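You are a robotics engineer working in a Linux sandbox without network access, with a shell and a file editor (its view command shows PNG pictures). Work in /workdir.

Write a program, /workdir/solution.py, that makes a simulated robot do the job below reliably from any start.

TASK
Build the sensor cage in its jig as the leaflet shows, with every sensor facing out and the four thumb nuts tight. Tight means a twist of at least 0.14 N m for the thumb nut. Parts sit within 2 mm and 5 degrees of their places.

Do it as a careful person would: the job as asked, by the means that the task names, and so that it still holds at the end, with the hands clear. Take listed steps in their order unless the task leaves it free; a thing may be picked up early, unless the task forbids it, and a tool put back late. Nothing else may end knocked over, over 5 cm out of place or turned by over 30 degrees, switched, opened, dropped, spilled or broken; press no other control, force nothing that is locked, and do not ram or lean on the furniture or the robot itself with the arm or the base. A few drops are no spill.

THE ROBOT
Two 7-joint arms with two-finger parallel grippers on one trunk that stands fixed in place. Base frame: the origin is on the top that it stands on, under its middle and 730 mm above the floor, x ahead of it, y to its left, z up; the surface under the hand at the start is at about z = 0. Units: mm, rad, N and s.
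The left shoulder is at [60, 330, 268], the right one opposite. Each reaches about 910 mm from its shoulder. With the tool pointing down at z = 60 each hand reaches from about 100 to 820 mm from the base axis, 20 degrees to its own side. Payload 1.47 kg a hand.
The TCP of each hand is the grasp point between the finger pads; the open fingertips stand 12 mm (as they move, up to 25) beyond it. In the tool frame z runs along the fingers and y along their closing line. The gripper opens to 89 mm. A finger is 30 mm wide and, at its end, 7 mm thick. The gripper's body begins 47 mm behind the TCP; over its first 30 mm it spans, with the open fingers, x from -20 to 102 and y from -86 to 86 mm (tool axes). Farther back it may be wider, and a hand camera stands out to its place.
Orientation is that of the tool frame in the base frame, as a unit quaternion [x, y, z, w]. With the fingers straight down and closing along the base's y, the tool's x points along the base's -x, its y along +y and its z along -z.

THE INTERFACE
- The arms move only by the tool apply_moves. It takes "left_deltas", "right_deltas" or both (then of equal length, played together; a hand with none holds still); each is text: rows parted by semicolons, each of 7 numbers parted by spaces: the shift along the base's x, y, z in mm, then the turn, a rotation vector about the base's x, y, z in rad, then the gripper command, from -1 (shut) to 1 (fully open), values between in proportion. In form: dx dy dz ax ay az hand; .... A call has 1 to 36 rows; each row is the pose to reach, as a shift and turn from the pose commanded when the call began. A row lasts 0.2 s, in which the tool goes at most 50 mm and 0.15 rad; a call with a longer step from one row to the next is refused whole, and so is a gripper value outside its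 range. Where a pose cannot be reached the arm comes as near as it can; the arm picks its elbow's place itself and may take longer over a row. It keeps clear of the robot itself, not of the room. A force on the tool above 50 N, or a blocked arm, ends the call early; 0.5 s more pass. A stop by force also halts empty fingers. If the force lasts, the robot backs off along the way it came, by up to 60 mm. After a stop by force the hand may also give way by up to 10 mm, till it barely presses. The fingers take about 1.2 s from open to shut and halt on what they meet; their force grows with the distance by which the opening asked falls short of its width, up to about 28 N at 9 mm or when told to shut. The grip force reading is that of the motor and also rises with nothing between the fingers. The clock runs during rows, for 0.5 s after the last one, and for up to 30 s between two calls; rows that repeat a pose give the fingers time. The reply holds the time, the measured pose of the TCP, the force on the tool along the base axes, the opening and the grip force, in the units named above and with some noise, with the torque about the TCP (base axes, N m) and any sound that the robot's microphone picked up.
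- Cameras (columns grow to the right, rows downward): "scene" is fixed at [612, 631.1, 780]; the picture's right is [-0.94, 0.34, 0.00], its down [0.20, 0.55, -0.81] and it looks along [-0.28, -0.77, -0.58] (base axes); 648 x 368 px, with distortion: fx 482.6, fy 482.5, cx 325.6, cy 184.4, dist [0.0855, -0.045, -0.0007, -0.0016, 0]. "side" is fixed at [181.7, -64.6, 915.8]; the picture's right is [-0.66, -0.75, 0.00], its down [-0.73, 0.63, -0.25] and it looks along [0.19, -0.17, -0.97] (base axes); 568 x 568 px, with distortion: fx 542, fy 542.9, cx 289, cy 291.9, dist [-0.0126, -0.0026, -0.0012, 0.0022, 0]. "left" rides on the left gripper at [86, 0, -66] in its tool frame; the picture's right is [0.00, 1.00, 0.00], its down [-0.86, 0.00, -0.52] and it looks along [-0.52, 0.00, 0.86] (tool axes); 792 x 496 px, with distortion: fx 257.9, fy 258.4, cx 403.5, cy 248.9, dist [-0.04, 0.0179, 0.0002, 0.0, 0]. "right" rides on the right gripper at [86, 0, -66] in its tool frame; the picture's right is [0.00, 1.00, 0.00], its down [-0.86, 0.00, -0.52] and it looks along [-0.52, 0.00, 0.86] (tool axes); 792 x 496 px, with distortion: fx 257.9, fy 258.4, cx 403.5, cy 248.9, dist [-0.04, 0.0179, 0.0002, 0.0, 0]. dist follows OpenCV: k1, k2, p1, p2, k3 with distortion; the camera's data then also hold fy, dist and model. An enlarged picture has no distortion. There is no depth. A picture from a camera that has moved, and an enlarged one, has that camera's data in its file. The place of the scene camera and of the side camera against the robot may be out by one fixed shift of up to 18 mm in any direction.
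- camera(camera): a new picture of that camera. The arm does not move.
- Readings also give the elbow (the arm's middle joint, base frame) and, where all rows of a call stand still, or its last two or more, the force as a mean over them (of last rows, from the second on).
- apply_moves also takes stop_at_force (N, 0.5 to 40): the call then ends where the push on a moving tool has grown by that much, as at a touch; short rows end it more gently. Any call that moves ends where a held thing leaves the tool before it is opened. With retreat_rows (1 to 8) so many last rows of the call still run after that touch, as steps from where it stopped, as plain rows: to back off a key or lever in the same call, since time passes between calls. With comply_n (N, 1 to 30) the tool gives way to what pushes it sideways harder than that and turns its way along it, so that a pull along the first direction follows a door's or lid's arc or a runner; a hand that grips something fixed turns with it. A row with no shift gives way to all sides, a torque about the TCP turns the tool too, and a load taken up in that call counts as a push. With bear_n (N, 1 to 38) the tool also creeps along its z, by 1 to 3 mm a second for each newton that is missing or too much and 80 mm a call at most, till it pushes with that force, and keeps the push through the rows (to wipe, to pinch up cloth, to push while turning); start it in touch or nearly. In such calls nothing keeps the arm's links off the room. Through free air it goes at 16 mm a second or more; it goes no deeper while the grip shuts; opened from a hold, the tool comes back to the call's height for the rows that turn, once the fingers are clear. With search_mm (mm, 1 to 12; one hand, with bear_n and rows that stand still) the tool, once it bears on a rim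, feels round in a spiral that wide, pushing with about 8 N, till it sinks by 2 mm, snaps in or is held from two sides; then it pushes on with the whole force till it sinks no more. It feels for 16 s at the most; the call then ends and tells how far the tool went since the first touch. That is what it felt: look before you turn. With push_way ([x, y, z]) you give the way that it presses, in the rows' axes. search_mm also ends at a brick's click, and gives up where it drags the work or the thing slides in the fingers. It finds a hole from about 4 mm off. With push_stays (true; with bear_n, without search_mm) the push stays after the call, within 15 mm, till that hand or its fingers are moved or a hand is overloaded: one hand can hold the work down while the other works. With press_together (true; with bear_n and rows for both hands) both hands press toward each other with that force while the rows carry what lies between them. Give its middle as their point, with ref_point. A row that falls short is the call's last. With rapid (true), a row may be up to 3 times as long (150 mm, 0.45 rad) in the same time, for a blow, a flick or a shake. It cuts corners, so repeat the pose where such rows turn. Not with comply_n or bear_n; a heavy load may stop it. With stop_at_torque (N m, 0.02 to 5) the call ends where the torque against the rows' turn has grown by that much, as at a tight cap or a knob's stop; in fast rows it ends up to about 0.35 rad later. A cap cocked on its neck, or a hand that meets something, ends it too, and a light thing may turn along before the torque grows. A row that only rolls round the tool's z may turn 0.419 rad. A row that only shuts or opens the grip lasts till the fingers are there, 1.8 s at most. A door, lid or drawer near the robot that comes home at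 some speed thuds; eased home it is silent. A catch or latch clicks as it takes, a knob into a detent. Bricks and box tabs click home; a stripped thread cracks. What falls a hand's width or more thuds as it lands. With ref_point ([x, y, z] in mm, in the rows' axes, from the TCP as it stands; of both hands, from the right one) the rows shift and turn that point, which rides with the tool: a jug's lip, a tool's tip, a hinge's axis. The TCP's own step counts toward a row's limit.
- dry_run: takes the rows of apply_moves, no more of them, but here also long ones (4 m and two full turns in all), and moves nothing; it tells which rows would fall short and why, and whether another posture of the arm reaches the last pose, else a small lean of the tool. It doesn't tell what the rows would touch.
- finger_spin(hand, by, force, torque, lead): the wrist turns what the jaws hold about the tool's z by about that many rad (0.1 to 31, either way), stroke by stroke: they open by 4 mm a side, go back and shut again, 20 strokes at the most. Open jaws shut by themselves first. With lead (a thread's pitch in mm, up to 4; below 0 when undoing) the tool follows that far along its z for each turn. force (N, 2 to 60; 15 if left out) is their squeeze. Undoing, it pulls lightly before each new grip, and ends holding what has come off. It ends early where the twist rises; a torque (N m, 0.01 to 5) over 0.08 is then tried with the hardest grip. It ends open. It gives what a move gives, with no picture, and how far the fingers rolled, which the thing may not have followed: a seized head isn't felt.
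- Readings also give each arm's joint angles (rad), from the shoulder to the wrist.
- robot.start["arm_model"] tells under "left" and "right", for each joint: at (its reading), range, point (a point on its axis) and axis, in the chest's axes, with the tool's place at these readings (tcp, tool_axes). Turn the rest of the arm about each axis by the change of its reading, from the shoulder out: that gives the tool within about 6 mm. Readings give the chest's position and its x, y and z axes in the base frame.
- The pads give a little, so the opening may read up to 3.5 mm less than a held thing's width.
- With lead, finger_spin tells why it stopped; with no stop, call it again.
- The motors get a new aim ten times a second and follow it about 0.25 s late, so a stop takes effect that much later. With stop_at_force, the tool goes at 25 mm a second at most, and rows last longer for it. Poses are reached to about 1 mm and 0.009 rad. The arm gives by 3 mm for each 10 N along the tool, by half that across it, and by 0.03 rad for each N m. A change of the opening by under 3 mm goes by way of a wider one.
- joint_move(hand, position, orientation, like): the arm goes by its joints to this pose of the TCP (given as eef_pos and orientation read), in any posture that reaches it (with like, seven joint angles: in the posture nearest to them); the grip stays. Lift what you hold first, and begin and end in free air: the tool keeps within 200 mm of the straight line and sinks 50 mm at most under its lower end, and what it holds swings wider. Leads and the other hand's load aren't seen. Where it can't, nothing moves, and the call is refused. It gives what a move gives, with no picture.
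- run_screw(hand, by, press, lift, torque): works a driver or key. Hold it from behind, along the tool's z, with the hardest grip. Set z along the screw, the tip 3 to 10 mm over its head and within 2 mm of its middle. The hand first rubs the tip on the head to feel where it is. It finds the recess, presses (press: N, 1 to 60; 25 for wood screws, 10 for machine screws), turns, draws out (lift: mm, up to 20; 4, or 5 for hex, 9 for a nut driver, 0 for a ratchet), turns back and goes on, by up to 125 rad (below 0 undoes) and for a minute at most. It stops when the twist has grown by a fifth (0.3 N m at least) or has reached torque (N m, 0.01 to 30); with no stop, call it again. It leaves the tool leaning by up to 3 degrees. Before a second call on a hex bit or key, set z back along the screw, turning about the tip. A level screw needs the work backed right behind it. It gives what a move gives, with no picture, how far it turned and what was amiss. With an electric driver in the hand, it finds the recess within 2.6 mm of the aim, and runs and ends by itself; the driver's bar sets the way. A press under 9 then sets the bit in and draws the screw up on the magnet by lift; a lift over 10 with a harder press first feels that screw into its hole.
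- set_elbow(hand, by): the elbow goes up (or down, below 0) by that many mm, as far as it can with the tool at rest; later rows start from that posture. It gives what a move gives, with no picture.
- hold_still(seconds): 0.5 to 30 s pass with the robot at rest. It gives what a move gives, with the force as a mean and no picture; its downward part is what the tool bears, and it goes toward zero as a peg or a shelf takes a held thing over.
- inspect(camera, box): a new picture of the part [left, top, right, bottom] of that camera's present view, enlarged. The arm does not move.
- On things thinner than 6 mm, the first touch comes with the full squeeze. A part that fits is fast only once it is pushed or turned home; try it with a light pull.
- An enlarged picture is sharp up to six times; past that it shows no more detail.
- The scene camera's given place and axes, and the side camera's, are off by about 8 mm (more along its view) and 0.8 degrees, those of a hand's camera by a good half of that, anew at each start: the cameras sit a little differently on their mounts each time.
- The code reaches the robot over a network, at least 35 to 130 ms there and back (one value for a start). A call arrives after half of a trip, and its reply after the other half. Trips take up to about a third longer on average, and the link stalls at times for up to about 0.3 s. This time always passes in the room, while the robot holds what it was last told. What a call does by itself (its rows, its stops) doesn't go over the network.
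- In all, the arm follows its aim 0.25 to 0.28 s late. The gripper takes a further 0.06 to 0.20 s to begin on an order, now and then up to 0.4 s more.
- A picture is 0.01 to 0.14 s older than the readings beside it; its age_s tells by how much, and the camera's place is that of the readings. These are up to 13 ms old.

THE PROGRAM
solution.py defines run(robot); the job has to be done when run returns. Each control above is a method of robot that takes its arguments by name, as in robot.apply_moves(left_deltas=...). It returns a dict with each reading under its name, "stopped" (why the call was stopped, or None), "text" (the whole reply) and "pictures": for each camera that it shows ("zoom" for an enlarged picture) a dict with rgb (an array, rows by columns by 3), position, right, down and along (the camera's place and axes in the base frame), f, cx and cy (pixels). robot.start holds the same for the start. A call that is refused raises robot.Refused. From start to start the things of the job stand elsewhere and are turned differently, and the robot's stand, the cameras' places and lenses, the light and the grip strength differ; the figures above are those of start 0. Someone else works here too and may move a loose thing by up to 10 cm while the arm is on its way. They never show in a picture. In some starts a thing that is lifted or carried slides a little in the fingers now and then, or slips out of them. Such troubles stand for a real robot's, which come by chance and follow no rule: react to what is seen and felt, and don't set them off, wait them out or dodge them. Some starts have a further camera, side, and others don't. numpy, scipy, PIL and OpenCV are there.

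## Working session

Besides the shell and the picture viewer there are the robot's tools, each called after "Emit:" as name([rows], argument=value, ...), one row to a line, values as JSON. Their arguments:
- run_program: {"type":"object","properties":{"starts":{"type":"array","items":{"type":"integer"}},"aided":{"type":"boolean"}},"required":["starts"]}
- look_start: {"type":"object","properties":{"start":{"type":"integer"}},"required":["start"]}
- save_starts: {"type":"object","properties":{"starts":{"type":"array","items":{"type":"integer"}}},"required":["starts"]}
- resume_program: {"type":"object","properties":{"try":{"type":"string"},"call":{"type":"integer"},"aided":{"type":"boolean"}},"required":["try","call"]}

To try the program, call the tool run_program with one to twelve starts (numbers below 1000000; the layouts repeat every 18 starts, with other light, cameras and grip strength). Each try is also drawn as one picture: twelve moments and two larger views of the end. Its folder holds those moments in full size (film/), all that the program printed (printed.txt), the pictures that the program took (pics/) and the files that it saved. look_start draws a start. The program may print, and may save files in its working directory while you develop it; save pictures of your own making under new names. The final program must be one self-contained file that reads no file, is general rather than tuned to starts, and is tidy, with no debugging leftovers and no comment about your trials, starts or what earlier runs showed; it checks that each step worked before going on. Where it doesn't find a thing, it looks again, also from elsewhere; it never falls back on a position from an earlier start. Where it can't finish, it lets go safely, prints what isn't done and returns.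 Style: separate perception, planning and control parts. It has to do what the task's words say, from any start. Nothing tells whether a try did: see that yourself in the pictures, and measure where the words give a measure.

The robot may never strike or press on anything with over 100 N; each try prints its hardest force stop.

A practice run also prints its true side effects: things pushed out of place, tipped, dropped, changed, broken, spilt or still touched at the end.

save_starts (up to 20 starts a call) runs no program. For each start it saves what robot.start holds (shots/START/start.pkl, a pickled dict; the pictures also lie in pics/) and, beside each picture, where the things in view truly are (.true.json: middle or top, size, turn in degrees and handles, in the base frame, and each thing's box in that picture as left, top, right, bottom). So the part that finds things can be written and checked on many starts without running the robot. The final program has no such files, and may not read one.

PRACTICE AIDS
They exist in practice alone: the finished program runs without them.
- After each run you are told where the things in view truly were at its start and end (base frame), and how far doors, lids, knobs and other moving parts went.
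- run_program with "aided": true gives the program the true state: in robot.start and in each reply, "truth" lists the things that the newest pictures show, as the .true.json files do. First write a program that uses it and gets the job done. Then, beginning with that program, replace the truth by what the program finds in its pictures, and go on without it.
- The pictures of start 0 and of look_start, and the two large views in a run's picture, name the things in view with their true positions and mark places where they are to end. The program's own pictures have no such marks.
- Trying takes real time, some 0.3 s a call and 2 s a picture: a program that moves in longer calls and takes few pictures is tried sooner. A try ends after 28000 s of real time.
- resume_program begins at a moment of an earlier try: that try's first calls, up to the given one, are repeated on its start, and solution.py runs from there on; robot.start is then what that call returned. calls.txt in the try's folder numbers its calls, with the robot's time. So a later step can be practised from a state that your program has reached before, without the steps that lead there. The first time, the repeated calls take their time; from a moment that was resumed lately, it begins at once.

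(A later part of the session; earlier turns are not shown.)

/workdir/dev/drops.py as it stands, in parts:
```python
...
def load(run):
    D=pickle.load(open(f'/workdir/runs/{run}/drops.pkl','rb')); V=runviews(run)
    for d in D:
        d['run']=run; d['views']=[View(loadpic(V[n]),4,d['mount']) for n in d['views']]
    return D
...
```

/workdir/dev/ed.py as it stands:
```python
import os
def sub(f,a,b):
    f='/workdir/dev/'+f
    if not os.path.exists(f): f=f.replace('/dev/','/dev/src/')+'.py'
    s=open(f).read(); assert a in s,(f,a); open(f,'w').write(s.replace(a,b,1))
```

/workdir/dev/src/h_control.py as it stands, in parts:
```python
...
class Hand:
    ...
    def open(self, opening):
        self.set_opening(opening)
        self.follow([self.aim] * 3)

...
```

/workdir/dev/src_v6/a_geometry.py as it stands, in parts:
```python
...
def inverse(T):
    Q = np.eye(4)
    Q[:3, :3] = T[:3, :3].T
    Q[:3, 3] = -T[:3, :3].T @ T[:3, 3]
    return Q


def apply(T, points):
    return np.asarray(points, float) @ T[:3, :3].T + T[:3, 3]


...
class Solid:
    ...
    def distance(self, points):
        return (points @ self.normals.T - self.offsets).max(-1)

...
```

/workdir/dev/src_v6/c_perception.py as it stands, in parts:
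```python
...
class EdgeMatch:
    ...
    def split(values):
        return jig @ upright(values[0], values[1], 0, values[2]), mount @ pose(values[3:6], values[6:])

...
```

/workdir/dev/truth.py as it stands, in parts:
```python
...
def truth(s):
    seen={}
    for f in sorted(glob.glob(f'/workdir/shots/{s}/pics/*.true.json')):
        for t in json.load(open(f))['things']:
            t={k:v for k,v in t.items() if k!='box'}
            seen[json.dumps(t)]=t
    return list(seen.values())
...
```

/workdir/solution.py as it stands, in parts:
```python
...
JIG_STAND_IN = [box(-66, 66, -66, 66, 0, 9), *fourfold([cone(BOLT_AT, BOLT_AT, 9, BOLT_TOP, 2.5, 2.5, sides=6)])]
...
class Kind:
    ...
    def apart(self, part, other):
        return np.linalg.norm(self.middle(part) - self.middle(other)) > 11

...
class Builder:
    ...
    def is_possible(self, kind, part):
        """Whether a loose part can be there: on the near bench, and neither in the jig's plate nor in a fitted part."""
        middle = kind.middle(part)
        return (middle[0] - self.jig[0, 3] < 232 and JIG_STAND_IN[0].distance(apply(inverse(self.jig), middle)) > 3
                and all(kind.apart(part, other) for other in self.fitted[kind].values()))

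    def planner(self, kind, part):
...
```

```bash
cd /workdir/dev; cat src/h_control.py; cat dbg.py
```

```text
# ======================================================================================
# Control
# ======================================================================================

NUT_TORQUE = 0.22       # N m, well above the 0.14 asked for
LEAST_TORQUE = 0.17     # what will do where the fingers slip on the nut before that
HEAVIEST_PART = 1.6     # N; a greater load means that something else hangs on the part


class Dropped(Trouble):
    """The part has left the fingers."""


def between(start, end, share):
    T = pose(rotvec=rotvec_of(end @ inverse(start)) * share) @ start
    T[:3, 3] = start[:3, 3] + (end[:3, 3] - start[:3, 3]) * share
    return T


class Hand:
    """One arm with its gripper. `aim` is the pose commanded, `pose` the one measured."""

    MOST_ROWS = 36
    WIDEST = 89.0

    def __init__(self, robot, name):
        self.robot, self.name, self.arm = robot, name, Kinematics(robot.start, name)
        self.command, self.held_width = 1.0, None
        self.elbow_limit = -math.inf        # the least y of the elbow
        self.note(robot.start)

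    def note(self, reply, aim=None):
        """Takes over the readings of a reply."""
        def reading(key):
            return np.array(reply[f'{self.name}_{key}'], float)

        self.pose = pose(reading('eef_pos'), Rotation.from_quat(reading('orientation')).as_rotvec())
        self.angles, self.elbow = reading('joint angles'), reading('elbow')
        self.opening, self.squeeze = float(reading('width')), float(reading('grasp_force'))
        self.burden = -reading('mean force' if f'{self.name}_mean force' in reply else 'contact_force')[2]
        self.stopped, self.fell_short = reply['stopped'] or '', 'out of reach' in reply['text']
        self.aim = self.pose if aim is None or self.stopped or self.fell_short else aim
        if self.held_width is not None and (self.opening < 0.45 * self.held_width or self.squeeze < 6
                                            or 'left the tool' in self.stopped):
            self.held_width = None
            raise Dropped('it slipped out of the fingers')

    def rows(self, poses):
        rows = [[*(T[:3, 3] - self.aim[:3, 3]), *rotvec_of(T @ inverse(self.aim)), self.command] for T in poses]
        return {f'{self.name}_deltas': '; '.join(' '.join(f'{value:.4f}' for value in row) for row in rows)}

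    def follow(self, poses, **options):
        """Goes through the poses, one a row. Tells whether it got to the last."""
        for start in range(0, len(poses), self.MOST_ROWS):
            part = poses[start:start + self.MOST_ROWS]
            self.note(self.robot.apply_moves(**self.rows(part), **options), part[-1])
            if self.stopped or self.fell_short:
                return False
        return True

    def move(self, target, step=30.0, **options):
        """Goes straight there, `step` mm a row, in stages if the elbow needs watching. Tells whether it arrived."""
        tries = 3
        while tries:
            self.tuck_elbow()
            distance = np.linalg.norm(target[:3, 3] - self.aim[:3, 3])
            stage = max(25.0, 1.5 * (self.elbow[1] - self.elbow_limit))
            share = stage / distance if distance > stage + 8 else 1
            count = math.ceil(share * max(distance / step, np.linalg.norm(rotvec_of(target @ inverse(self.aim))) / 0.13, 1))
            poses = [between(self.aim, target, share * (k + 1) / count) for k in range(count)]
            if not self.follow(poses + poses[-1:], **options):
                tries = 0 if self.stopped else tries - 1
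            elif share == 1:
                return True
        return False

    def tuck_elbow(self):
        """Swings the elbow in if it has drifted past its limit; the tool stays where it is."""
        if self.elbow[1] < self.elbow_limit:
            angles, elbows, _ = self.arm.postures(self.aim)
            angles = angles[(elbows[:, 1] > self.elbow_limit + 20) & (self.arm.room(angles).min(1) > 0.02)]
            change = np.abs(angles - self.angles).max(1)
            if change.min(initial=math.inf) < 0.4:
                with contextlib.suppress(self.robot.Refused):
                    self.swing(self.aim, angles[change.argmin()])

    def reach(self, target):
        """Goes straight there through what should be free air, gently enough to feel if it is not."""
        if not self.move(target, 20, stop_at_force=8) or np.linalg.norm(self.pose[:3, 3] - target[:3, 3]) > 4:
            raise Trouble('the hand did not get through')

    def swing(self, target, angles):
        """Goes by the joints."""
        reply = self.robot.joint_move(hand=self.name, position=[float(v) for v in target[:3, 3]],
                                      orientation=[float(v) for v in Rotation.from_matrix(target[:3, :3]).as_quat()],
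                                      like=[float(v) for v in angles])
        self.note(reply, target)
        if self.stopped:
            raise Trouble(f'the arm was {self.stopped}')

    def screw(self, way, posture):
        """Turns the nut between the open fingers, which has `way` mm to go. Tells whether it has come tight."""
        start, angles, opening, lead = self.aim, self.angles, self.opening, THREAD_PITCH * STROKE / (2 * math.pi)
        for gone in np.arange(lead, way + 4, lead):
            torque = NUT_TORQUE if gone < way + 2 else LEAST_TORQUE
            self.note(self.robot.finger_spin(hand=self.name, by=STROKE, force=60, torque=torque, lead=THREAD_PITCH))
            if 'torque asked for' in self.stopped:
                return True
            if self.stopped:
                self.open(opening)
            self.wind_back(raised(start, -min(gone, way)), angles, posture)
        return False

    def wind_back(self, target, angles, posture):
        """Goes back to the angles from before a stroke: on the spot, or by way of a posture above if they are far off."""
        if np.abs(self.angles - angles)[:6].max() < 0.2:
            with contextlib.suppress(self.robot.Refused):
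                return self.swing(target, angles)
        self.move(raised(self.aim, BACK_OFF))
        self.swing(raised(target, BACK_OFF), posture)
        self.reach(target)

    def set_opening(self, opening):
        """The fingers go there with the next move."""
        self.command, self.held_width = 2 * opening / self.WIDEST - 1, None

    def open(self, opening):
        self.set_opening(opening)
        self.follow([self.aim] * 3)

    def grip(self, width):
        """Shuts on a thing of that width."""
        self.open(0)
        if abs(self.opening - width) > min(3.5, 0.6 * width) or self.squeeze < 8:
            raise Trouble('the fingers did not shut on it')
        self.held_width = self.opening

    def lift(self):
        """Lifts what it has gripped: straight up, or back the way it came where the arm has no room for that."""
        start = self.aim
        free = self.move(raised(start, 20), 4, stop_at_force=15)
        if self.fell_short:
            free = self.move(drawn_back(self.aim, BACK_OFF), 10, stop_at_force=15)
        self.follow([self.aim] * 4)
        if not free or self.burden > HEAVIEST_PART:
            self.move(start, 4, stop_at_force=8)
            raise Trouble('it does not come away freely')




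# ---------------------------------------------------------------- dev only
import time as _time, pickle as _pickle, sys as _sys, traceback as _tb
np.set_printoptions(precision=2, suppress=True, linewidth=220)
_LOG = []
_N = [0]; _LIMIT = 2000; _PRESS = []
def _log(*a):
    _LOG.append(' '.join(str(x) for x in a))
    with open('log.txt', 'a') as f: f.write(_LOG[-1] + '\n')
def _p(T):
    return f'{T[:3,3]} yaw {math.degrees(yaw_of(T)):.1f} up {np.degrees(T[:2,2]*np.sign(T[2,2]))}'
def _who():
    return '>'.join(f.name for f in _tb.extract_stack()[:-2] if f.name in _NAMES)
_NAMES = {n for n in dir(Builder) if not n.startswith('__')} - {'build', 'fit_all', 'step', 'carry', 'trying'}
class _Spy:
    def __init__(s, robot): s._r = robot; s.start = robot.start; s.Refused = robot.Refused
    def __getattr__(s, name):
        def call(**kw):
            opts = {k: v for k, v in kw.items() if not k.endswith('deltas') and k not in ('hand', 'camera', 'orientation', 'like', 'position')}
            try: r = getattr(s._r, name)(**kw)
            except s._r.Refused as e:
                _log('--', name, 'REFUSED', _who(), e, np.array(kw.get('position', 0)), np.array(kw.get('like', 0))); raise
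            _N[0] += 1
            if _N[0] > _LIMIT: raise RuntimeError('limit')
            if name == 'dry_run': _log(_N[0], name, r['text'][:200]); return r
            if name in ('camera', 'inspect'):
                for p in r['pictures'].values(): p['n'] = _N[0]
                _log(_N[0], name, _who()); return r
            f = r.get('right_mean force', r['right_contact_force'])
            head = r['text'].split('time:')[0].strip().replace('\n', ' ')[:400]
            if name == 'finger_spin': head = ' | '.join(l for l in r['text'].split('\n') if not l.startswith(('left', 'right_', 'chest', 'time')))[:500]
            if 'out of reach' in r['text']: head += ' SHORT: ' + ' '.join(l for l in r['text'].split('\n') if 'out of reach' in l)[:300]
            for m in __import__('re').findall(r'hardest press[^\n]*', r['text']): _PRESS[:] = [m]
            extra = [l for l in r['text'].split('\n') if 'sound' in l.lower() or 'heard' in l.lower()]
            _log(_N[0], f"{r['time']:.0f}s", name[:5], _who(), opts or '', np.array(r['right_eef_pos']), 'F', np.array(f), 'T', np.array(r['right_ft_torque']),
                 'w', r['right_width'], r['right_grasp_force'], 'el', int(r['right_elbow'][1]), np.array(r['right_joint angles']) if name in ('joint_move', 'finger_spin') else '', r['stopped'] or '', head, *extra)
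            return r
        return call
_View = View.__init__
def _vi(s, picture, *a): _View(s, picture, *a); s.n = picture.get('n', 0); s.opening = a[0]
View.__init__ = _vi
def _overlay(view, shape, T, scenery):
    im = view.rgb[:, :, ::-1].astype(np.float32); im = (255 * (im / 255) ** 0.7).astype(np.uint8).copy()
    m = EdgeMatch(view, shape, T, view.camera, 0.6, scenery)
    if len(m.points):
        for a, w, k in zip(view.project(apply(T, m.points)), m.weights, np.abs(m.misfit(T, view.camera))):
            cv2.circle(im, tuple(np.round(a).astype(int)), 2, (0, 255, 0) if w > .1 and k < .3 else (0, 0, 255), -1)
    return im
_K = [0]; _DATA = []
def _pic(views, shape, T, scenery):
    _K[0] += 1
    cv2.imwrite(f'fit{_K[0]:03d}.jpg', np.hstack([_overlay(v, shape, T, scenery)[:496] for v in views[-3:]]), [cv2.IMWRITE_JPEG_QUALITY, 80])
    return _K[0]
def _diff(A, B, kind): return kind.middle(B) - kind.middle(A), np.degrees(rotvec_of(B @ inverse(A)))
def _keep(tag, **d):
    _DATA.append(dict(tag=tag, n=_N[0], **d)); _pickle.dump(_DATA, open('data.pkl', 'wb'))
def _ser(scenery): return [(s.lower, s.upper, s.tone) for s in scenery]
_locate = Kind.locate
def locate(s, views, guess, scenery):
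    sup, T = _locate(s, views, guess, scenery)
    _log('   LOCATE', _pic(views, s.shape, T, scenery), s.name, [v.n for v in views], s.middle(T), f'yaw {math.degrees(yaw_of(T)):.1f} z', T[:3, 2], 'moved', *_diff(guess, T, s), f'sup {sup:.2f}')
    _keep('locate', kind=s.name, views=[(v.n, v.opening) for v in views], guess=guess, scenery=_ser(scenery), result=T, support=sup, mount=views[0].mount)
    return sup, T
Kind.locate = locate
_refine = Kind.refine
def refine(s, views, guess, reaches, scenery):
    sup, T = _refine(s, views, guess, reaches, scenery)
    if _who().endswith('approach'): _log('   FIT', _pic(views, s.shape, T, scenery) if len(views) > 1 else '', [v.n for v in views], 'moved', *_diff(guess, T, s), f'sup {sup:.2f}')
    if _who().endswith('hunt'): _log('   SIGHT', s.middle(T).round(), 'z', T[:3, 2], f'sup {sup:.2f}')
    return sup, T
Kind.refine = refine
_fit = fit; _LAST = []
def fit(views, shape, guess, spread, reaches, scenery=(), frame=None):
    r = _fit(views, shape, guess, spread, reaches, scenery, frame)
    _LAST[:] = _LAST[-2:] + [(r, views)]
    return r
_if = Kind.in_fingers
def in_fingers(s, view, hold):
    sup, h = _if(s, view, hold)
    far = np.linalg.norm(s.bounds(h) - s.bounds(hold), axis=1).max()
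    _log('   HOLD', _pic([view], s.shape, view.tool @ h, ()), 'moved', *_diff(hold, h, s), f'sup {sup:.2f} far {far:.1f}', 'USED' * int(sup > 0.45 and far > 2.5))
    _keep('hold', kind=s.name, views=[(view.n, view.opening)], hold=hold, mount=view.mount)
    return sup, h
Kind.in_fingers = in_fingers
_hunt = Builder.hunt
def hunt(s, kind, place):
    t = _time.time(); loose = list(s.loose[kind]); _hunt(s, kind, place)
    _log('   HUNTED', kind.name, place, [(kind.middle(p).round(), p[:3, 2].round(1)) for p in s.loose[kind]], f'{_time.time()-t:.0f}s')
    if _LAST: _keep('hunt', kind=kind.name, place=place, views=[(v.n, v.opening) for v in _LAST[-1][1]], loose=loose, homes=s.homes[kind], fitted=dict(s.fitted[kind]), jig=s.jig, mount=s.eye.mount)
Builder.hunt = hunt
_step = Builder.step
def step(s, kind):
    _log('=== STEP', kind.name, 'fitted', list(s.fitted[kind])); _step(s, kind)
Builder.step = step
_cal = calibrate
def calibrate(views, *a):
    J, M, sup = _cal(views, *a)
    _log('   CAL', len(views), _p(J), 'mount', M[:3, 3], np.degrees(rotvec_of(M)), f'sup {sup:.2f}')
    _pickle.dump((J, M), open('cal.pkl', 'wb'))
    return J, M, sup
_se = sensor_evidence
def sensor_evidence(views, panel):
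    e = _se(views, panel); _log('   SENSOR', round(float(e), 3)); return e
_plan = Planner.plan
def plan(s, part, start, limit=math.inf, stops=2):
    t = _time.time(); c, p = _plan(s, part, start, limit, stops)
    if stops == 2: _log('   PLAN', round(float(c), 2), *([round(float(p.cost), 2), _p(p.tool), 'w', p.pinch.width, p.pinch.point, p.angles] if p else []), f'{_time.time()-t:.0f}s')
    return c, p
Planner.plan = plan
_del = Planner.delivery
def delivery(s, part, tool, pinch, start, *a):
    d = _del(s, part, tool, pinch, start, *a)
    if not a and d.part is not None: _log('   DELIVER', round(float(d.cost), 2), 'seat', d.seat, d.part[:3, 3], 'z', d.part[:3, 2], 'tool', _p(d.let_go @ inverse(part) @ tool), d.angles, 'off', *_diff(d.part, d.let_go, s.kind))
    return d
Planner.delivery = delivery
_Trouble = Trouble.__init__
def _ti(s, *a): _Trouble(s, *a); _log('   TROUBLE', _who(), *a)
Trouble.__init__ = _ti
_run = run
def run(robot):
    t = _time.time()
    try: _run(_Spy(robot))
    except Exception:
        _log(_tb.format_exc()); print(_tb.format_exc()[-400:])
    print('real', round(_time.time() - t), 's; cpu', round(_time.process_time()), 'troubles', sum('TROUBLE' in l for l in _LOG), 'blocked', sum('was blocked' in l for l in _LOG), *_PRESS)
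```

```bash
cd /workdir/dev; cat src/g_planner.py
```

```text
# ======================================================================================
# Planning: ways of the hand
# ======================================================================================

PALM_SOLIDS = palm_solids()
PALM = Shape(PALM_SOLIDS, 12).points
NO_LOAD = np.zeros((0, 3))
WRIST_RADIUS = 80.0
ELBOW_ROOM = 180.0      # how far past the middle of the work the elbow may go, to the arm's own side
STROKE = 1.6            # how far the hand turns in one stroke on a nut
FIRST_TURN = 0.5        # how far it turns a nut to start it on its thread


@functools.lru_cache(None)
def finger_points(opening):
    return Shape(finger_solids(opening, LIGHT), 5).points


def drawn_back(tool, distance):
    return tool @ pose((0, 0, -distance))


def wrist_side(angles):
    """The way the wrist is bent. It is +1 for carrying, as it can only change while the hand is empty."""
    return np.sign(angles[..., 5])


def crowding(clearance, berth):
    """The cost of coming nearer to something than `berth`; infinite at a touch."""
    return np.where(clearance < 0.5, math.inf, 3 * np.clip(1 - clearance / berth, 0, 1) ** 2)


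class Space:
    """Keeps the arm off known things, and its bulk from the room beyond the work."""

    def __init__(self, kinematics):
        self.arm = kinematics
        self.own_body = [cone(*kinematics.shoulder[:2], 0, 330, 62, 62, sides=16), cone(0, 0, 0, 500, 45, 45, sides=12)]
        self.middle = kinematics.shoulder * (1, 1, 0) + (280, 100, 0)
        self.things, self.failed = [], []

    @property
    def hub(self):
        """A place where the wrist has room to turn all round."""
        return self.arm.outward(self.middle, 300)

    def vantage(self, point):
        """A place near the point over which the hand can turn all round."""
        bearing, radius = np.clip(self.arm.bearing(point), -1.2, 1.1), np.linalg.norm((point - self.arm.shoulder)[:2])
        point = self.arm.shoulder * (1, 1, 0) + np.clip(radius, 250, 560) * upright(0, 0, 0, bearing)[:3, 0]
        excess = np.clip((point - self.middle) * (1, -1, 0), 0, None) * (1, -1, 0)
        return self.arm.outward(point - excess * max(0.0, 1 - 130 / (self.beyond(point) + 1e-6)), 250)

    @property
    def top(self):
        return max([BOLT_TOP] + [solid.edges[..., 2].max() for solid in self.things])

    def over(self, tool, load=NO_LOAD):
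        """The pose raised straight up till hand and load clear all things."""
        hand = apply(tool, np.vstack([PALM, finger_points(30)]))[:, 2].min() - 45
        return raised(tool, max(0.0, self.top - apply(tool, load)[:, 2].min(initial=hand + 35) + 35))

    def beyond(self, points):
        """How far the points lie past the middle of the work, ahead and to the arm's own side."""
        return np.linalg.norm(np.clip((points - self.middle) * (1, -1, 0), 0, None), axis=-1)

    def near(self, points, margin):
        centre = points.mean(0)
        reach = np.linalg.norm(points - centre, axis=1).max() + margin
        return [solid for solid in self.things if np.linalg.norm(solid.centre - centre) < reach + solid.radius]

    def risk(self, tool, opening=30):
        """The cost of having the hand at this pose."""
        palm, fingers = apply(tool, PALM), apply(tool, finger_points(opening))
        cost = (max(0, self.beyond(palm).max() - 230) / 50) ** 2 + crowding(palm[:, 2].min() - 8, 25)
        cost += crowding(min(solid.distance(palm).min() for solid in self.own_body), 40) + crowding(fingers[:, 2].min() + 4, 1)
        near = self.near(palm, 18)
        if near:
            tips = apply(inverse(tool), np.vstack([solid.upper for solid in near]))
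            gaps = [solid.distance(palm).min() for solid in near] + [solid.distance(tips).min() for solid in PALM_SOLIDS]
            cost += crowding(min(gaps) - 3, 15)
        cost += crowding(min([solid.distance(fingers).min() for solid in self.near(fingers, 6)], default=99), 6)
        for other in self.failed:
            (x, y, z), distance = np.diag(inverse(other) @ tool)[:3], np.linalg.norm(other[:3, 3] - tool[:3, 3])
            cost += 2 * (3 + x) * y ** 6 * z ** 16 if distance < 20 else 0
        return cost

    def strains(self, tool):
        """The postures for this pose of the tool, and how awkward each is."""
        angles, elbows, wrists = self.arm.postures(tool)
        room = self.arm.room(angles)
        good = (room.min(1) > 0.02) & (angles[:, 4] > -2)
        angles, elbows, wrists, room = angles[good], elbows[good], wrists[good], room[good]
        inside = elbows[:, 1] - self.arm.shoulder[1]
        drift = 400 * np.clip(0.18 - room[:, 3], 0, None)       # an elbow that is folded right up swings out by itself
        cost = (((inside - np.clip(inside, min(10, self.middle[1] - self.arm.shoulder[1] - 100), 110)) / 45) ** 2
                + (np.clip(self.middle[1] - ELBOW_ROOM - elbows[:, 1] + drift, 0, None) / 8) ** 2
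                + 0.7 * angles[:, 2] ** 2 + 0.7 * angles[:, 4] ** 2 + 40 * np.clip(-0.95 - angles[:, 1], 0, None) ** 2
                + 40 * np.sum(np.clip(0.25 - room, 0, None) ** 2, 1) + 3 * np.clip(0.5 - room[:, 6], 0, None)
                + (np.clip(self.beyond(wrists) + WRIST_RADIUS - 260, 0, None) / 30) ** 2
                + crowding(wrists[:, 2] - WRIST_RADIUS - 10, 40))
        palm = apply(tool, PALM) - self.arm.shoulder
        palm = palm[np.linalg.norm(palm, axis=1) < 160]
        if len(palm):   # the shoulder's housing stands out to one side, along the axis of the second joint
            along = np.outer(palm[:, 1], np.cos(angles[:, 0])) - np.outer(palm[:, 0], np.sin(angles[:, 0]))
            nearest = np.clip(along, 0, 70)
            cost += crowding(np.sqrt((palm ** 2).sum(1)[:, None] - nearest * (2 * along - nearest)).min(0) - 60, 20)
        if len(wrists) and wrists[:, 2].min() < self.top + WRIST_RADIUS + 20:
            for solid in self.things:
                cost += crowding(solid.distance(wrists) - WRIST_RADIUS, 20)
        return angles[cost < 40], cost[cost < 40]

    def visit(self, poses, start, wrist=None):
        """(cost, first joint angles) for going through the poses in one posture, coming from `start`."""
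        angles, cost = self.strains(poses[0])
        if wrist is not None:
            cost = np.where(wrist_side(angles) == wrist, cost, math.inf)
        for tool in poses[1:]:
            later, strain = self.strains(tool)
            if not len(later) or not len(angles):
                return math.inf, None
            jump = np.abs(angles[:, None, :6] - later[:, :6]).max(2)
            jump = np.maximum(jump, np.abs(angles[:, None, 6] - later[:, 6]) / 2.5)
            cost = np.hypot(cost, (strain + jump ** 2 + np.where(jump > 1.1, math.inf, 0)).min(1))
        cost = cost + 0.15 * np.abs(angles[:, 6] - start[6]) + 0.5 * np.abs(angles[:, 4] - start[4])
        return (cost.min(), angles[cost.argmin()]) if cost.min(initial=math.inf) < math.inf else (math.inf, None)

    def is_clear(self, postures, load):
        """Whether the way by the joints keeps as clear of everything as its ends do."""
        body, measures = np.vstack([PALM, finger_points(30)[::5], load]), []
        for start, end in zip(postures, postures[1:]):
            for angles in np.linspace(start, end, 12):
                tool, joints = self.arm.forward(angles)
                points = apply(tool, body)
                measures.append((280 - max(self.beyond(points).max(), self.beyond(joints[5]) + WRIST_RADIUS),
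                                 min(solid.distance(points).min() for solid in self.own_body) - 25,
                                 points[:, 2].min() - self.top - 20, joints[3, 1] - self.middle[1] + ELBOW_ROOM + 10))
        return bool((np.min(measures, 0) > np.minimum(np.minimum(measures[0], measures[-1]), 0) - 5).all())

    def routes(self, start, goal, load):
        """Lists of postures to go through on the way, the shortest first. Detours lead towards the hub."""
        over_hub = tool_at(self.hub + 280 * Z, self.arm.bearing(self.hub))
        hubs = [self.visit([over_hub], np.zeros(7), wrist_side(end))[1] for end in (start, goal)]
        for shares in ((0, 0), (0.4, 0), (0, 0.4), (0.4, 0.4), (1, 0), (0, 1), (1, 1)):
            route = [np.r_[(end + share * (hub - end))[:6], end[6]]
                     for end, hub, share in zip((start, goal), hubs, shares) if share]
            if shares == (1, 1) or (wrist_side(start) == wrist_side(goal) and self.is_clear([start, *route, goal], load)):
                yield route

    def looks(self, tool, start, best_turn):
        """Two (pose, joint angles) with the camera swung to either side of where it is at this pose."""
        chosen = []
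        for sign in (-1, 1):
            options = []
            for turn, back in itertools.product((0.1, 0.35, 0.7, 1.1, 1.5, 2.0), (0, 80)):
                look = self.over(drawn_back(tool, back) @ upright(0, 0, 0, sign * turn))
                cost, angles = self.visit([look], start, 1)
                options.append((cost + self.risk(look) + 2 * (turn - best_turn) ** 2 + back / 80, look, angles))
            chosen.append(min(options, key=first))
        return [(look, angles) for cost, look, angles in chosen if cost < math.inf]


# ======================================================================================
# Planning: where to take hold of a part, and where to take it
# ======================================================================================

class Pickup(NamedTuple):
    cost: float
    part: np.ndarray = None
    tool: np.ndarray = None
    pinch: Pinch = None
    angles: np.ndarray = None


class Delivery(NamedTuple):
    cost: float
    part: np.ndarray = None     # the pose in which the part is to end
    seat: int = None            # the number of its seat, or None if it is only set aside
    let_go: np.ndarray = None   # its pose when the fingers open, from which it settles by its weight
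    angles: np.ndarray = None


LEANS = (0.0, 0.3, -0.3, 0.55, -0.55, 0.8, -0.8, -1.05)     # above zero: towards the camera
BACK_OFF = 50.0
REGRASP_COST = 7.0


def grasps(kind, part):
    """Ways to take hold of the part from above, as they would be with nothing else around."""
    floor = kind.foot(part)
    highest = max(apply(part, pinch.point)[2] for pinch in kind.pinches)
    for pinch in kind.pinches:
        point, closing = apply(part, pinch.point), part[:3, :3] @ pinch.closing
        down = unit(closing * closing[2] - Z)
        if down[2] > -0.35 or point[2] < highest - 30:
            continue
        depth = min(pinch.depth, (point[2] - floor - pinch.floor - abs(closing[2]) * (pinch.opening / 2 + 4)) / -down[2])
        for across, lean in itertools.product((closing, -closing), LEANS if depth >= min(pinch.depth, 2.5) else ()):
            frame = np.vstack([np.c_[np.cross(across, down), across, down, point], (0, 0, 0, 1)])
            sin, cos = abs(math.sin(lean)), math.cos(lean)
            from_corner = min(PAD_WIDTH / 2, depth / (sin + cos)) if lean else PAD_WIDTH / 2
            on_pad = np.array((np.sign(lean) * (PAD_WIDTH / 2 - from_corner), 0,
                               finger_reach(pinch.width) - (depth - from_corner * sin) / cos))
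            cost = pinch.cost + 4 * abs(lean) + 6 * abs(closing[2]) + (highest - point[2]) / 6
            yield Pickup(cost, part, frame @ pose(rotvec=(0, -lean, 0)) @ pose(-on_pad), pinch)


def wound(tool, nut, angle):
    """The pose of the tool after it has turned a nut clockwise."""
    return turn_about(nut[:3, 3], -angle * Z) @ tool


def lean_of(tool):
    return math.acos(np.clip(-tool[2, 2], -1, 1))


def stops_from(rest):
    """How often a part that was set aside like this may be set aside again."""
    return 0 if stands(rest) else 1


class Planner:
    """Brings a part to a seat, or first sets it aside in a pose from which that is easier."""

    def __init__(self, space, kind, seats, spots):
        self.space, self.kind = space, kind
        self.seats = [Delivery(kind.reserve(seat), seating, number)
                      for number, seat in seats.items() for seating in kind.seatings(seat)]
        self.rests = [Delivery(REGRASP_COST + cost, rest) for cost, spot in spots for rest in kind.rests(spot)]
        self.rests += [Delivery(REGRASP_COST, prop) for seat in seats.values() for prop in kind.props(seat)]
        self.onward_costs = {}

    def pickups(self, part, start):
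        """(least cost, pickup) for the pickups that work, roughly the best first."""
        space, own = self.space, placed(self.kind.stand_in, part)
        for grasp in sorted((grasp for twin in self.kind.twins(part) for grasp in grasps(self.kind, twin)), key=first):
            body = apply(grasp.tool, np.vstack([PALM, finger_points(grasp.pinch.opening)]))
            cost = space.risk(grasp.tool, grasp.pinch.opening) + crowding(min(solid.distance(body).min() for solid in own), 1)
            if cost < math.inf:
                effort, angles = space.visit([space.over(drawn_back(grasp.tool, BACK_OFF)), grasp.tool], start, 1)
                if angles is not None:
                    yield grasp.cost, grasp._replace(cost=grasp.cost + cost + effort, angles=angles)

    def by_ease(self, part, start):
        """The pickups that work, the easiest first."""
        waiting = []
        for least, pickup in self.pickups(part, start):
            while waiting and waiting[0].cost < least:
                yield waiting.pop(0)
            waiting = sorted([*waiting, pickup], key=first)
        yield from waiting

    def looks(self, part, start):
        """(pose, joint angles) of the tool for two views, from either side of an easy way to the part."""
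        best = []
        for pickup in itertools.islice(self.by_ease(part, start), 6):
            best = max(best, self.space.looks(drawn_back(pickup.tool, BACK_OFF), pickup.angles, self.kind.look_turn), key=len)
            if len(best) == 2:
                break
        return best

    def twist(self, nut, start):
        """The best way to take hold of a nut on its bolt, from straight above and with room for a stroke."""
        best = Pickup(math.inf)
        for grasp in (grasp for twin in self.kind.twins(nut) for grasp in grasps(self.kind, twin) if lean_of(grasp.tool) < 0.01):
            poses = [grasp.tool, wound(grasp.tool, nut, STROKE)]
            cost, angles = self.space.visit([self.space.over(drawn_back(grasp.tool, BACK_OFF)), *poses], start)
            cost += np.mean([self.space.risk(tool, grasp.pinch.opening) for tool in poses])
            best = min(best, grasp._replace(cost=cost, angles=angles), key=first)
        return best

    def letting_go(self, target, hold, pinch):
        """(cost, pose of the tool) for letting go of a part so that it ends at the target."""
        kind, goal = self.kind, target.part @ inverse(hold)
        if target.seat is None:
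            tip = min(lean_of(goal), kind.topple(target.part))
            goal = turn_about(kind.middle(target.part), unit(np.cross(Z, goal[:3, 2])) * tip) @ goal
            goal = raised(goal, kind.foot(target.part) - kind.foot(goal @ hold))
            fall = max(0.0, 2 - apply(goal, finger_points(pinch.opening))[:, 2].min())
            return (tip + fall / 3 if fall < 15 else math.inf), raised(goal, fall)
        if pinch.width == PANEL_WIDTH:
            slide = min(np.arange(5, kind.entry - 20, 4), key=lambda slide: self.space.risk(raised(goal, slide), pinch.opening) + slide / 40)
            return slide / 20, raised(goal, slide)
        return 0.0, goal

    def delivery(self, part, tool, pinch, start, limit=math.inf, stops=2):
        """The best place for a part held like this, if there is one that costs less than the limit."""
        space, best, hold = self.space, Delivery(limit), inverse(tool) @ part
        options = []
        for target in (self.seats if pinch.firm else []) + [rest for rest in self.rests if stops_from(rest.part) < stops]:
            if target.cost < limit and lean_of(target.part @ inverse(hold)) < 1.6:
                cost, goal = self.letting_go(target, hold, pinch)
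                options.append((target.cost + cost + gap(goal, tool) / 200 + 3 * lean_of(goal), target, goal))
        for cost, target, goal in sorted(options, key=first):
            if cost >= best.cost:
                break
            is_started = target.seat is not None and isinstance(self.kind, Nut)
            poses = [goal, wound(goal, target.part, FIRST_TURN)] if is_started else [goal]
            cost += np.mean([space.risk(tool_pose, pinch.opening) for tool_pose in poses])
            if cost < best.cost:
                effort, angles = space.visit([space.over(goal, self.kind.bounds(hold)), *poses], start, 1)
                cost += effort
                cost += self.onward(target.part, angles) if cost < best.cost and target.seat is None else 0
                if cost < best.cost:
                    best = target._replace(cost=cost, let_go=goal @ hold, angles=angles)
        return best

    def onward(self, rest, start):
        """What it will cost to go on from a pose in which the part is set aside."""
        key = tuple(np.round(np.r_[self.kind.middle(rest), rest[:3, 2]], 1))
        if key not in self.onward_costs:
            self.onward_costs[key] = self.plan(rest, start, 40, stops_from(rest))[0]
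        return self.onward_costs[key]

    def plan(self, part, start, limit=math.inf, stops=2):
        """(cost, pickup) of the best way to go on with this part; the pickup is None if there is none."""
        best = self.plan(part, start, limit, stops - 1) if stops else (limit, None)
        for least, pickup in self.pickups(part, start):
            if least + (REGRASP_COST if stops else 1) > best[0]:
                break
            if pickup.cost + (REGRASP_COST if stops else 1) > best[0]:
                continue
            delivery = self.delivery(pickup.part, pickup.tool, pickup.pinch, pickup.angles, best[0] - pickup.cost, stops)
            if delivery.part is not None:
                best = pickup.cost + delivery.cost, pickup
        return best
```

```bash
cd /workdir; ls shots | head -30 | tr '\n' ' '; python - <<'E'
import json,glob
rows={}
for f in sorted(glob.glob('shots/*/pics/*side*.true.json')+glob.glob('shots/*/pics/*scene*.true.json')):
    s=int(f.split('/')[1]); d=json.load(open(f))
    things = d if isinstance(d,list) else d.get('things',d)
    for t in things:
        n=t['name']; p=t.get('middle') or t.get('top')
        rows.setdefault(s%18,{})[n]=p
for k in sorted(rows):
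    r=rows[k]
    print(k, {n[:14]:[round(v) for v in p[:2]] for n,p in r.items() if any(w in n for w in ('jig','slip','rack','board','tray'))})
print(list(rows[0]))
E
```

```text
0 1 10 11 12 13 14 15 16 17 2 3 4 5 6 7 8 9 Traceback (most recent call last):
  File "<stdin>", line 11, in <module>
TypeError: 'NoneType' object is not subscriptable
```

```bash
cd /workdir; python - <<'E'
import json,glob
rows={}
for f in sorted(glob.glob('shots/*/pics/*.true.json')):
    s=int(f.split('/')[1]); d=json.load(open(f))
    things = d if isinstance(d,list) else d.get('things',d)
    for t in things:
        n=t['name']; p=t.get('middle') or t.get('top')
        if p: rows.setdefault(s%18,{})[n]=p
print(list(rows[0]))
for k in sorted(rows):
    r=rows[k]
    xs=[p[0] for p in r.values()]; 
    print(k, {n[:12]:[round(v) for v in p[:2]] for n,p in r.items() if any(w in n for w in ('slip','rack','board','tray'))}, 'minx', round(min(xs)))
E
```

```text
Traceback (most recent call last):
  File "<stdin>", line 9, in <module>
KeyError: 0
```

```bash
cd /workdir; ls shots/0 shots/0/pics; head -c 600 shots/0/pics/*side*.true.json; cat dev/truth.py | head -30
```

```text
shots/0:
pics
start.pkl

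shots/0/pics:
000_left.json
000_left.png
000_left.true.json
000_right.json
000_right.png
000_right.true.json
000_scene.json
000_scene.png
000_scene.true.json
000_side.json
000_side.png
000_side.true.json
{"time_s": 0.0, "things": [{"name": "corner post", "centre": [353.0, -25.0, 46.0], "size": [15.0, 15.0, 76.0], "yaw": -93.0, "tilt": 0, "foot_top_z": [8.0, 84.0], "box": [180, 362, 202, 381]}, {"name": "sensor panel", "centre": [432.0, -389.0, 41.0], "size": [79.0, 7.0, 70.0], "yaw": -103.0, "tilt": 2, "foot_top_z": [6.0, 76.0], "box": [306, 176, 350, 210]}, {"name": "corner post", "centre": [350.0, -72.0, 46.0], "size": [15.0, 15.0, 76.0], "yaw": -93.0, "tilt": 0, "foot_top_z": [8.0, 84.0], "box": [207, 343, 225, 363]}, {"name": "sensor panel", "centre": [468.0, -397.0, 41.0], "size": [79.0, import json,glob
def truth(s):
    seen={}
    for f in sorted(glob.glob(f'/workdir/shots/{s}/pics/*.true.json')):
        for t in json.load(open(f))['things']:
            t={k:v for k,v in t.items() if k!='box'}
            seen[json.dumps(t)]=t
    return list(seen.values())
if __name__=='__main__':
    names=set()
    for s in range(18):
        T=truth(s)
        print('---',s)
        by={}
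        for t in T: by.setdefault(t['name'],[]).append(t); names.add((t['name'],tuple(t['size'])))
        for n in sorted(by):
            if n in('motor driver module','purple blade fuse'): continue
            print('  ',n,' '.join(f"({t['centre'][0]:.0f},{t['centre'][1]:.0f},{t['centre'][2]:.0f}|{t['yaw']:.0f},{t['tilt']})" for t in by[n]))
    print(names)
```

```bash
cd /workdir/dev; python - <<'E'
from truth import truth
import numpy as np
for s in range(18):
    T=truth(s)
    P=[(t['name'],t['centre']) for t in T if t['name'] in('corner post','sensor panel','slip ring panel','thumb nut')]
    n,p=min(P,key=lambda q:q[1][0]); m,q=min(P,key=lambda q:np.hypot(*q[1][:2]))
    print(s,'minx',n,p[:2],'| nearest trunk',m,q[:2],round(np.hypot(*q[:2])))
E
```

```text
0 minx slip ring panel [168.0, -457.0] | nearest trunk thumb nut [303.0, -63.0] 309
1 minx thumb nut [107.0, -6.0] | nearest trunk thumb nut [107.0, -6.0] 107
2 minx slip ring panel [185.0, -357.0] | nearest trunk thumb nut [266.0, 23.0] 267
3 minx thumb nut [181.0, -30.0] | nearest trunk thumb nut [181.0, -30.0] 183
4 minx thumb nut [150.0, -265.0] | nearest trunk thumb nut [206.0, 92.0] 226
5 minx slip ring panel [171.0, -224.0] | nearest trunk thumb nut [174.0, -39.0] 178
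6 minx slip ring panel [197.0, -377.0] | nearest trunk thumb nut [353.0, 85.0] 363
7 minx thumb nut [161.0, -117.0] | nearest trunk thumb nut [170.0, 51.0] 177
8 minx slip ring panel [167.0, -468.0] | nearest trunk thumb nut [227.0, -208.0] 308
9 minx slip ring panel [168.0, -228.0] | nearest trunk thumb nut [231.0, -17.0] 232
10 minx slip ring panel [145.0, -462.0] | nearest trunk thumb nut [189.0, -314.0] 366
11 minx slip ring panel [99.0, -449.0] | nearest trunk corner post [204.0, -104.0] 229
12 minx slip ring panel [109.0, -465.0] | nearest trunk thumb nut [182.0, -39.0] 186
13 minx slip ring panel [6.0, -526.0] | nearest trunk thumb nut [31.0, -238.0] 240
14 minx thumb nut [177.0, -141.0] | nearest trunk thumb nut [177.0, -141.0] 226
15 minx slip ring panel [150.0, -176.0] | nearest trunk slip ring panel [150.0, -176.0] 231
16 minx thumb nut [151.0, -138.0] | nearest trunk thumb nut [177.0, -24.0] 179
17 minx slip ring panel [168.0, -456.0] | nearest trunk thumb nut [192.0, -57.0] 200
```

```bash
cd /workdir/dev; cat > /tmp/e1.py <<'E'
from ed import sub
sub('i_task', '''        """Whether a loose part can be there: on the near bench, and neither in the jig's plate nor in a fitted part."""
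        middle = kind.middle(part)
        return (middle[0] - self.jig[0, 3] < 232 and JIG_STAND_IN[0].distance(apply(inverse(self.jig), middle)) > 3
                and all(kind.apart(part, other) for other in self.fitted[kind].values()))
''', '''        """Whether a loose part can be there: on the near bench, and neither in the jig's plate nor in a fitted part."""
        middle = kind.middle(part)
        return (self.space.is_on_bench(middle) and JIG_STAND_IN[0].distance(apply(inverse(self.jig), middle)) > 3
                and all(kind.apart(part, other) for other in self.fitted[kind].values()))
''')
sub('g_planner', '''    def near(self, points, margin):
''', '''    def is_on_bench(self, point):
        """Whether a point is on the bench round the work: not far ahead, nor in or behind the robot's body."""
        is_behind = point[0] < 0 and point[1] > self.arm.shoulder[1]
        return (point[0] - self.middle[0] < 232 and not is_behind
                and all(solid.distance(point) > 5 for solid in self.own_body))

    def near(self, points, margin):
''')
E
PYTHONPATH=. python /tmp/e1.py; ./build.sh; cat > unused.py <<'E'
import ast,collections,sys
src=open('/workdir/solution.py').read(); t=ast.parse(src)
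defs=[];uses=collections.Counter()
for n in ast.walk(t):
    if isinstance(n,(ast.FunctionDef,ast.ClassDef)): defs.append(n.name)
    elif isinstance(n,ast.Name):
        (uses.update([n.id]) if isinstance(n.ctx,ast.Load) else defs.append(n.id))
    elif isinstance(n,ast.Attribute):
        (uses.update([n.attr]) if isinstance(n.ctx,ast.Load) else defs.append(n.attr))
    elif isinstance(n,ast.alias): defs.append((n.asname or n.name).split('.')[0])
print('unused', sorted({d for d in defs if not uses[d] and not d.startswith('__')}))
for f in ast.walk(t):
    if isinstance(f,ast.FunctionDef):
        names={n.id for n in ast.walk(f) if isinstance(n,ast.Name) and isinstance(n.ctx,ast.Load)}
        st={n.id for n in ast.walk(f) if isinstance(n,ast.Name) and isinstance(n.ctx,ast.Store)}
        u=[a for a in st if a not in names and a!='_']
        if u: print(f.name,'unused locals',u)
L=src.split('\n'); print(len(L),'lines;', collections.Counter(min(len(l)//5*5,135) for l in L if len(l)>115))
E
python unused.py; sed -n 1,216p src/a_geometry.py | head -60
```

```text
unused ['FINGER_REACH', '_', 'run', 'yaw_of']
approach unused locals ['seen']
2075 lines; Counter({115: 25, 120: 15, 125: 6, 135: 1, 130: 1})
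"""Builds the sensor cage in its jig: posts, sensor panels, slip ring panel, thumb nuts.

Lengths are in mm, angles in rad, forces in N; poses are 4 x 4 matrices in the base frame.
"""
import contextlib
import functools
import itertools
import math
from typing import NamedTuple

import cv2
import numpy as np
from scipy import ndimage
from scipy.optimize import least_squares
from scipy.spatial.transform import Rotation

QUARTER = math.pi / 2
X, Y, Z = np.eye(3)


class Trouble(Exception):
    """A step did not work out."""


# ======================================================================================
# Geometry
# ======================================================================================

def pose(position=(0, 0, 0), rotvec=(0, 0, 0)):
    T = np.eye(4)
    T[:3, :3] = cv2.Rodrigues(np.array(rotvec, float))[0]
    T[:3, 3] = position
    return T


def upright(x, y, z=0.0, yaw=0.0):
    return pose((x, y, z), (0, 0, yaw))


def turn_about(point, rotvec):
    T = pose(rotvec=rotvec)
    T[:3, 3] = point - T[:3, :3] @ point
    return T


def inverse(T):
    Q = np.eye(4)
    Q[:3, :3] = T[:3, :3].T
    Q[:3, 3] = -T[:3, :3].T @ T[:3, 3]
    return Q


def apply(T, points):
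    return np.asarray(points, float) @ T[:3, :3].T + T[:3, 3]


def raised(T, height):
    return pose((0, 0, height)) @ T
```

```bash
cd /workdir/dev; grep -n "FINGER_REACH\|def yaw_of" -A2 src/*.py | head -20; awk 'length>120{print FILENAME":"FNR": "$0}' src/*.py
```

```text
src/a_geometry.py:71:def yaw_of(T):
src/a_geometry.py-72-    return math.atan2(T[1, 0], T[0, 0])
src/a_geometry.py-73-
--
src/b_parts.py:85:FINGER_REACH = 25.0     # from the TCP to the fingertips at narrow openings
src/b_parts.py-86-PAD_WIDTH = 31.0
src/b_parts.py-87-CAMERA_ON_TOOL = np.array([[0, -0.8562, -0.5166, 86.3],
src/b_parts.py:35:         return [(x, y, z) for x, y in ((1.35, 1.35), (half, 1.35), (half, half - 0.4), (half - 0.4, half), (1.35, half))]
src/c_perception.py:208:         near = np.repeat(best, 8, 0) + random.normal(size=(8 * len(best), 6)) * np.minimum(slack / 2, (step - 0.4) / lever)
src/d_search.py:150:     return [(view, upright(x, y, 0, wrap(yaw, QUARTER))) for _, x, y, yaw, view in sorted(group, key=lambda peak: -peak[0])]
src/d_search.py:176:         inside = np.max([top.average(image, [rectangle(long / 2, wide - 2) + (x, 0)], yaw) for x in (-long / 2, long / 2)], 0)
src/d_search.py:179:         contrast = np.clip(np.array([np.min(sides, 0), np.mean(sides, 0), np.mean(ends, 0)]) - inside, -0.3, 0.4).mean(0)
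src/e_kinds.py:294:                 + [(self.stance(Y, self.middle(guess), yaw), (7, 8, 7, 0.1, 0.27, 0)) for yaw in turns(2 * math.pi, 30)])
src/g_planner.py:82:         cost += crowding(min(solid.distance(palm).min() for solid in self.own_body), 40) + crowding(fingers[:, 2].min() + 4, 1)
src/g_planner.py:86:             gaps = [solid.distance(palm).min() for solid in near] + [solid.distance(tips).min() for solid in PALM_SOLIDS]
src/g_planner.py:153:             if shares == (1, 1) or (wrist_side(start) == wrist_side(goal) and self.is_clear([start, *route, goal], load)):
src/g_planner.py:203:         depth = min(pinch.depth, (point[2] - floor - pinch.floor - abs(closing[2]) * (pinch.opening / 2 + 4)) / -down[2])
src/g_planner.py:244:             cost = space.risk(grasp.tool, grasp.pinch.opening) + crowding(min(solid.distance(body).min() for solid in own), 1)
src/g_planner.py:263:             best = max(best, self.space.looks(drawn_back(pickup.tool, BACK_OFF), pickup.angles, self.kind.look_turn), key=len)
src/g_planner.py:271:         for grasp in (grasp for twin in self.kind.twins(nut) for grasp in grasps(self.kind, twin) if lean_of(grasp.tool) < 0.01):
src/g_planner.py:288:             slide = min(np.arange(5, kind.entry - 20, 4), key=lambda slide: self.space.risk(raised(goal, slide), pinch.opening) + slide / 40)
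src/g_planner.py:296:         for target in (self.seats if pinch.firm else []) + [rest for rest in self.rests if stops_from(rest.part) < stops]:
src/g_planner.py:329:             delivery = self.delivery(pickup.part, pickup.tool, pickup.pinch, pickup.angles, best[0] - pickup.cost, stops)
src/h_control.py:69:             count = math.ceil(share * max(distance / step, np.linalg.norm(rotvec_of(target @ inverse(self.aim))) / 0.13, 1))
src/h_control.py:115:         """Goes back to the angles from before a stroke: on the spot, or by way of a posture above if they are far off."""
src/i_task.py:33:         return [solid for other_kind in self.kinds for other in (*self.loose[other_kind], *self.fitted[other_kind].values())
src/i_task.py:173:         sightings = [(merit - 0.12 * sum(not kind.apart(part, other) for other in self.mistaken), part) for merit, part in sightings]
src/i_task.py:379:             counts = ', '.join(f'{len(kind.seats(np.eye(4))) - len(self.fitted[kind])} x {kind.name}' for kind in self.kinds)
```

```bash
cd /workdir/dev; sed -n 28,38p src/b_parts.py; sed -n 80,100p src/b_parts.py; sed -n 200,214p src/c_perception.py; sed -n 143,152p src/d_search.py; sed -n 168,184p src/d_search.py; sed -n 68,76p src/a_geometry.py
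```

```text
            cone(0, 0, BOLT_TOP - 1, BOLT_TOP, 2.45, 1.45, sides=16)]
    return fourfold(placed(fourfold([wall]) + bolt, upright(BOLT_AT, BOLT_AT)))


def post_solids():
    """Four legs about a core; the slots between them and the bore look darker."""
    def leg(half, z):
        return [(x, y, z) for x, y in ((1.35, 1.35), (half, 1.35), (half, half - 0.4), (half - 0.4, half), (1.35, half))]

    half, top = POST_WIDTH / 2, POST_HEIGHT
    quarter = [Solid(leg(half - 0.4, 0), leg(half, 0.4)), Solid(leg(half, 0.4), leg(half, top - 0.4)),
POST = Shape(post_solids(), 1.2)
PANEL = Shape(panel_solids(), 2.0)
LID = Shape(lid_solids(), 2.5)
NUT = Shape(nut_solids(), 1.2)

FINGER_REACH = 25.0     # from the TCP to the fingertips at narrow openings
PAD_WIDTH = 31.0
CAMERA_ON_TOOL = np.array([[0, -0.8562, -0.5166, 86.3],
                           [1, 0, 0, 0],
                           [0, -0.5166, 0.8562, -66.6],
                           [0, 0, 0, 1]])


def finger_reach(opening):
    return math.sqrt(55 ** 2 - (opening / 2 - 9) ** 2) - 30


def finger_solids(opening, tone=HIDES):
    """Pads, finger backs and knuckles in the tool frame."""
    half, tip = opening / 2, finger_reach(opening)
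    finger = [box(-PAD_WIDTH / 2, PAD_WIDTH / 2, half, half + 7.5, tip - 48, tip, tone),
            total += (np.clip(over, -1, 1) - np.clip(np.abs(along) @ third, 0, 1)).sum(1)
            count += len(outline)
        return total / count

    random, slack = np.random.default_rng(0), np.asarray(slack, float)
    trials = random.uniform(-1, 1, (int(min(3000, 60 + 2 * np.prod(1 + slack * lever / 1.6))), 6)) * slack
    for step, keep in ((1.6, 40), (1.4, 30), (1.2, 20), (1.0, 12), (0.8, 8), (0.7, 6)):
        best = trials[np.argsort(-evidence(trials, step))[:keep]]
        near = np.repeat(best, 8, 0) + random.normal(size=(8 * len(best), 6)) * np.minimum(slack / 2, (step - 0.4) / lever)
        trials = np.vstack([best, near])
    scores = evidence(trials, step)
    values = trials[scores.argmax()]
    return float(scores.max()), frame @ pose(values[:3], values[3:]) @ in_frame



def sight_jig(views, around, radius):
    """(view, pose of the jig) for the views that agree on where it is, the clearest first."""
    found = [(*peak, view) for view in views
             for peak in search_jig(TopView([view], around[:2] - radius, around[:2] + radius, 1.5)) if peak[0] > 0.1]
    groups = [[peak for peak in found if math.hypot(peak[1] - x, peak[2] - y) < 25] for _, x, y, _, _ in found]
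    group = max(groups, key=lambda group: sum(peak[0] for peak in group), default=[])
    return [(view, upright(x, y, 0, wrap(yaw, QUARTER))) for _, x, y, yaw, view in sorted(group, key=lambda peak: -peak[0])]




def search_lying_posts(top, height, count):
    """Bars along their x axis that have straight sides and are darker than what lies round them."""
    image, field = top.mean(height, brightness), top.mean(height, edge_field)
    long, wide = POST_HEIGHT / 2, POST_WIDTH / 2

    def score_at(yaw):
        inside = np.max([top.average(image, [rectangle(long / 2, wide - 2) + (x, 0)], yaw) for x in (-long / 2, long / 2)], 0)
        sides = [top.average(image, [rectangle(long, 2) + (0, y)], yaw) for y in (-wide - 4, wide + 4)]
        ends = [top.average(image, [rectangle(3, wide) + (x, 0)], yaw) for x in (-long - 7, long + 7)]
        contrast = np.clip(np.array([np.min(sides, 0), np.mean(sides, 0), np.mean(ends, 0)]) - inside, -0.3, 0.4).mean(0)
        return np.clip(contrast * 2.5, 0, 1) * top.along_edges(field, sides_of(rectangle(long, wide)), yaw)

    return top.peaks(score_at, turns(math.pi, 5), count, 12)


    return unit(axis) * math.atan2(np.linalg.norm(axis), np.dot(a, b))


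def yaw_of(T):
    return math.atan2(T[1, 0], T[0, 0])


def tilt_of(T):
    return math.acos(min(1.0, abs(T[2, 2])))
```

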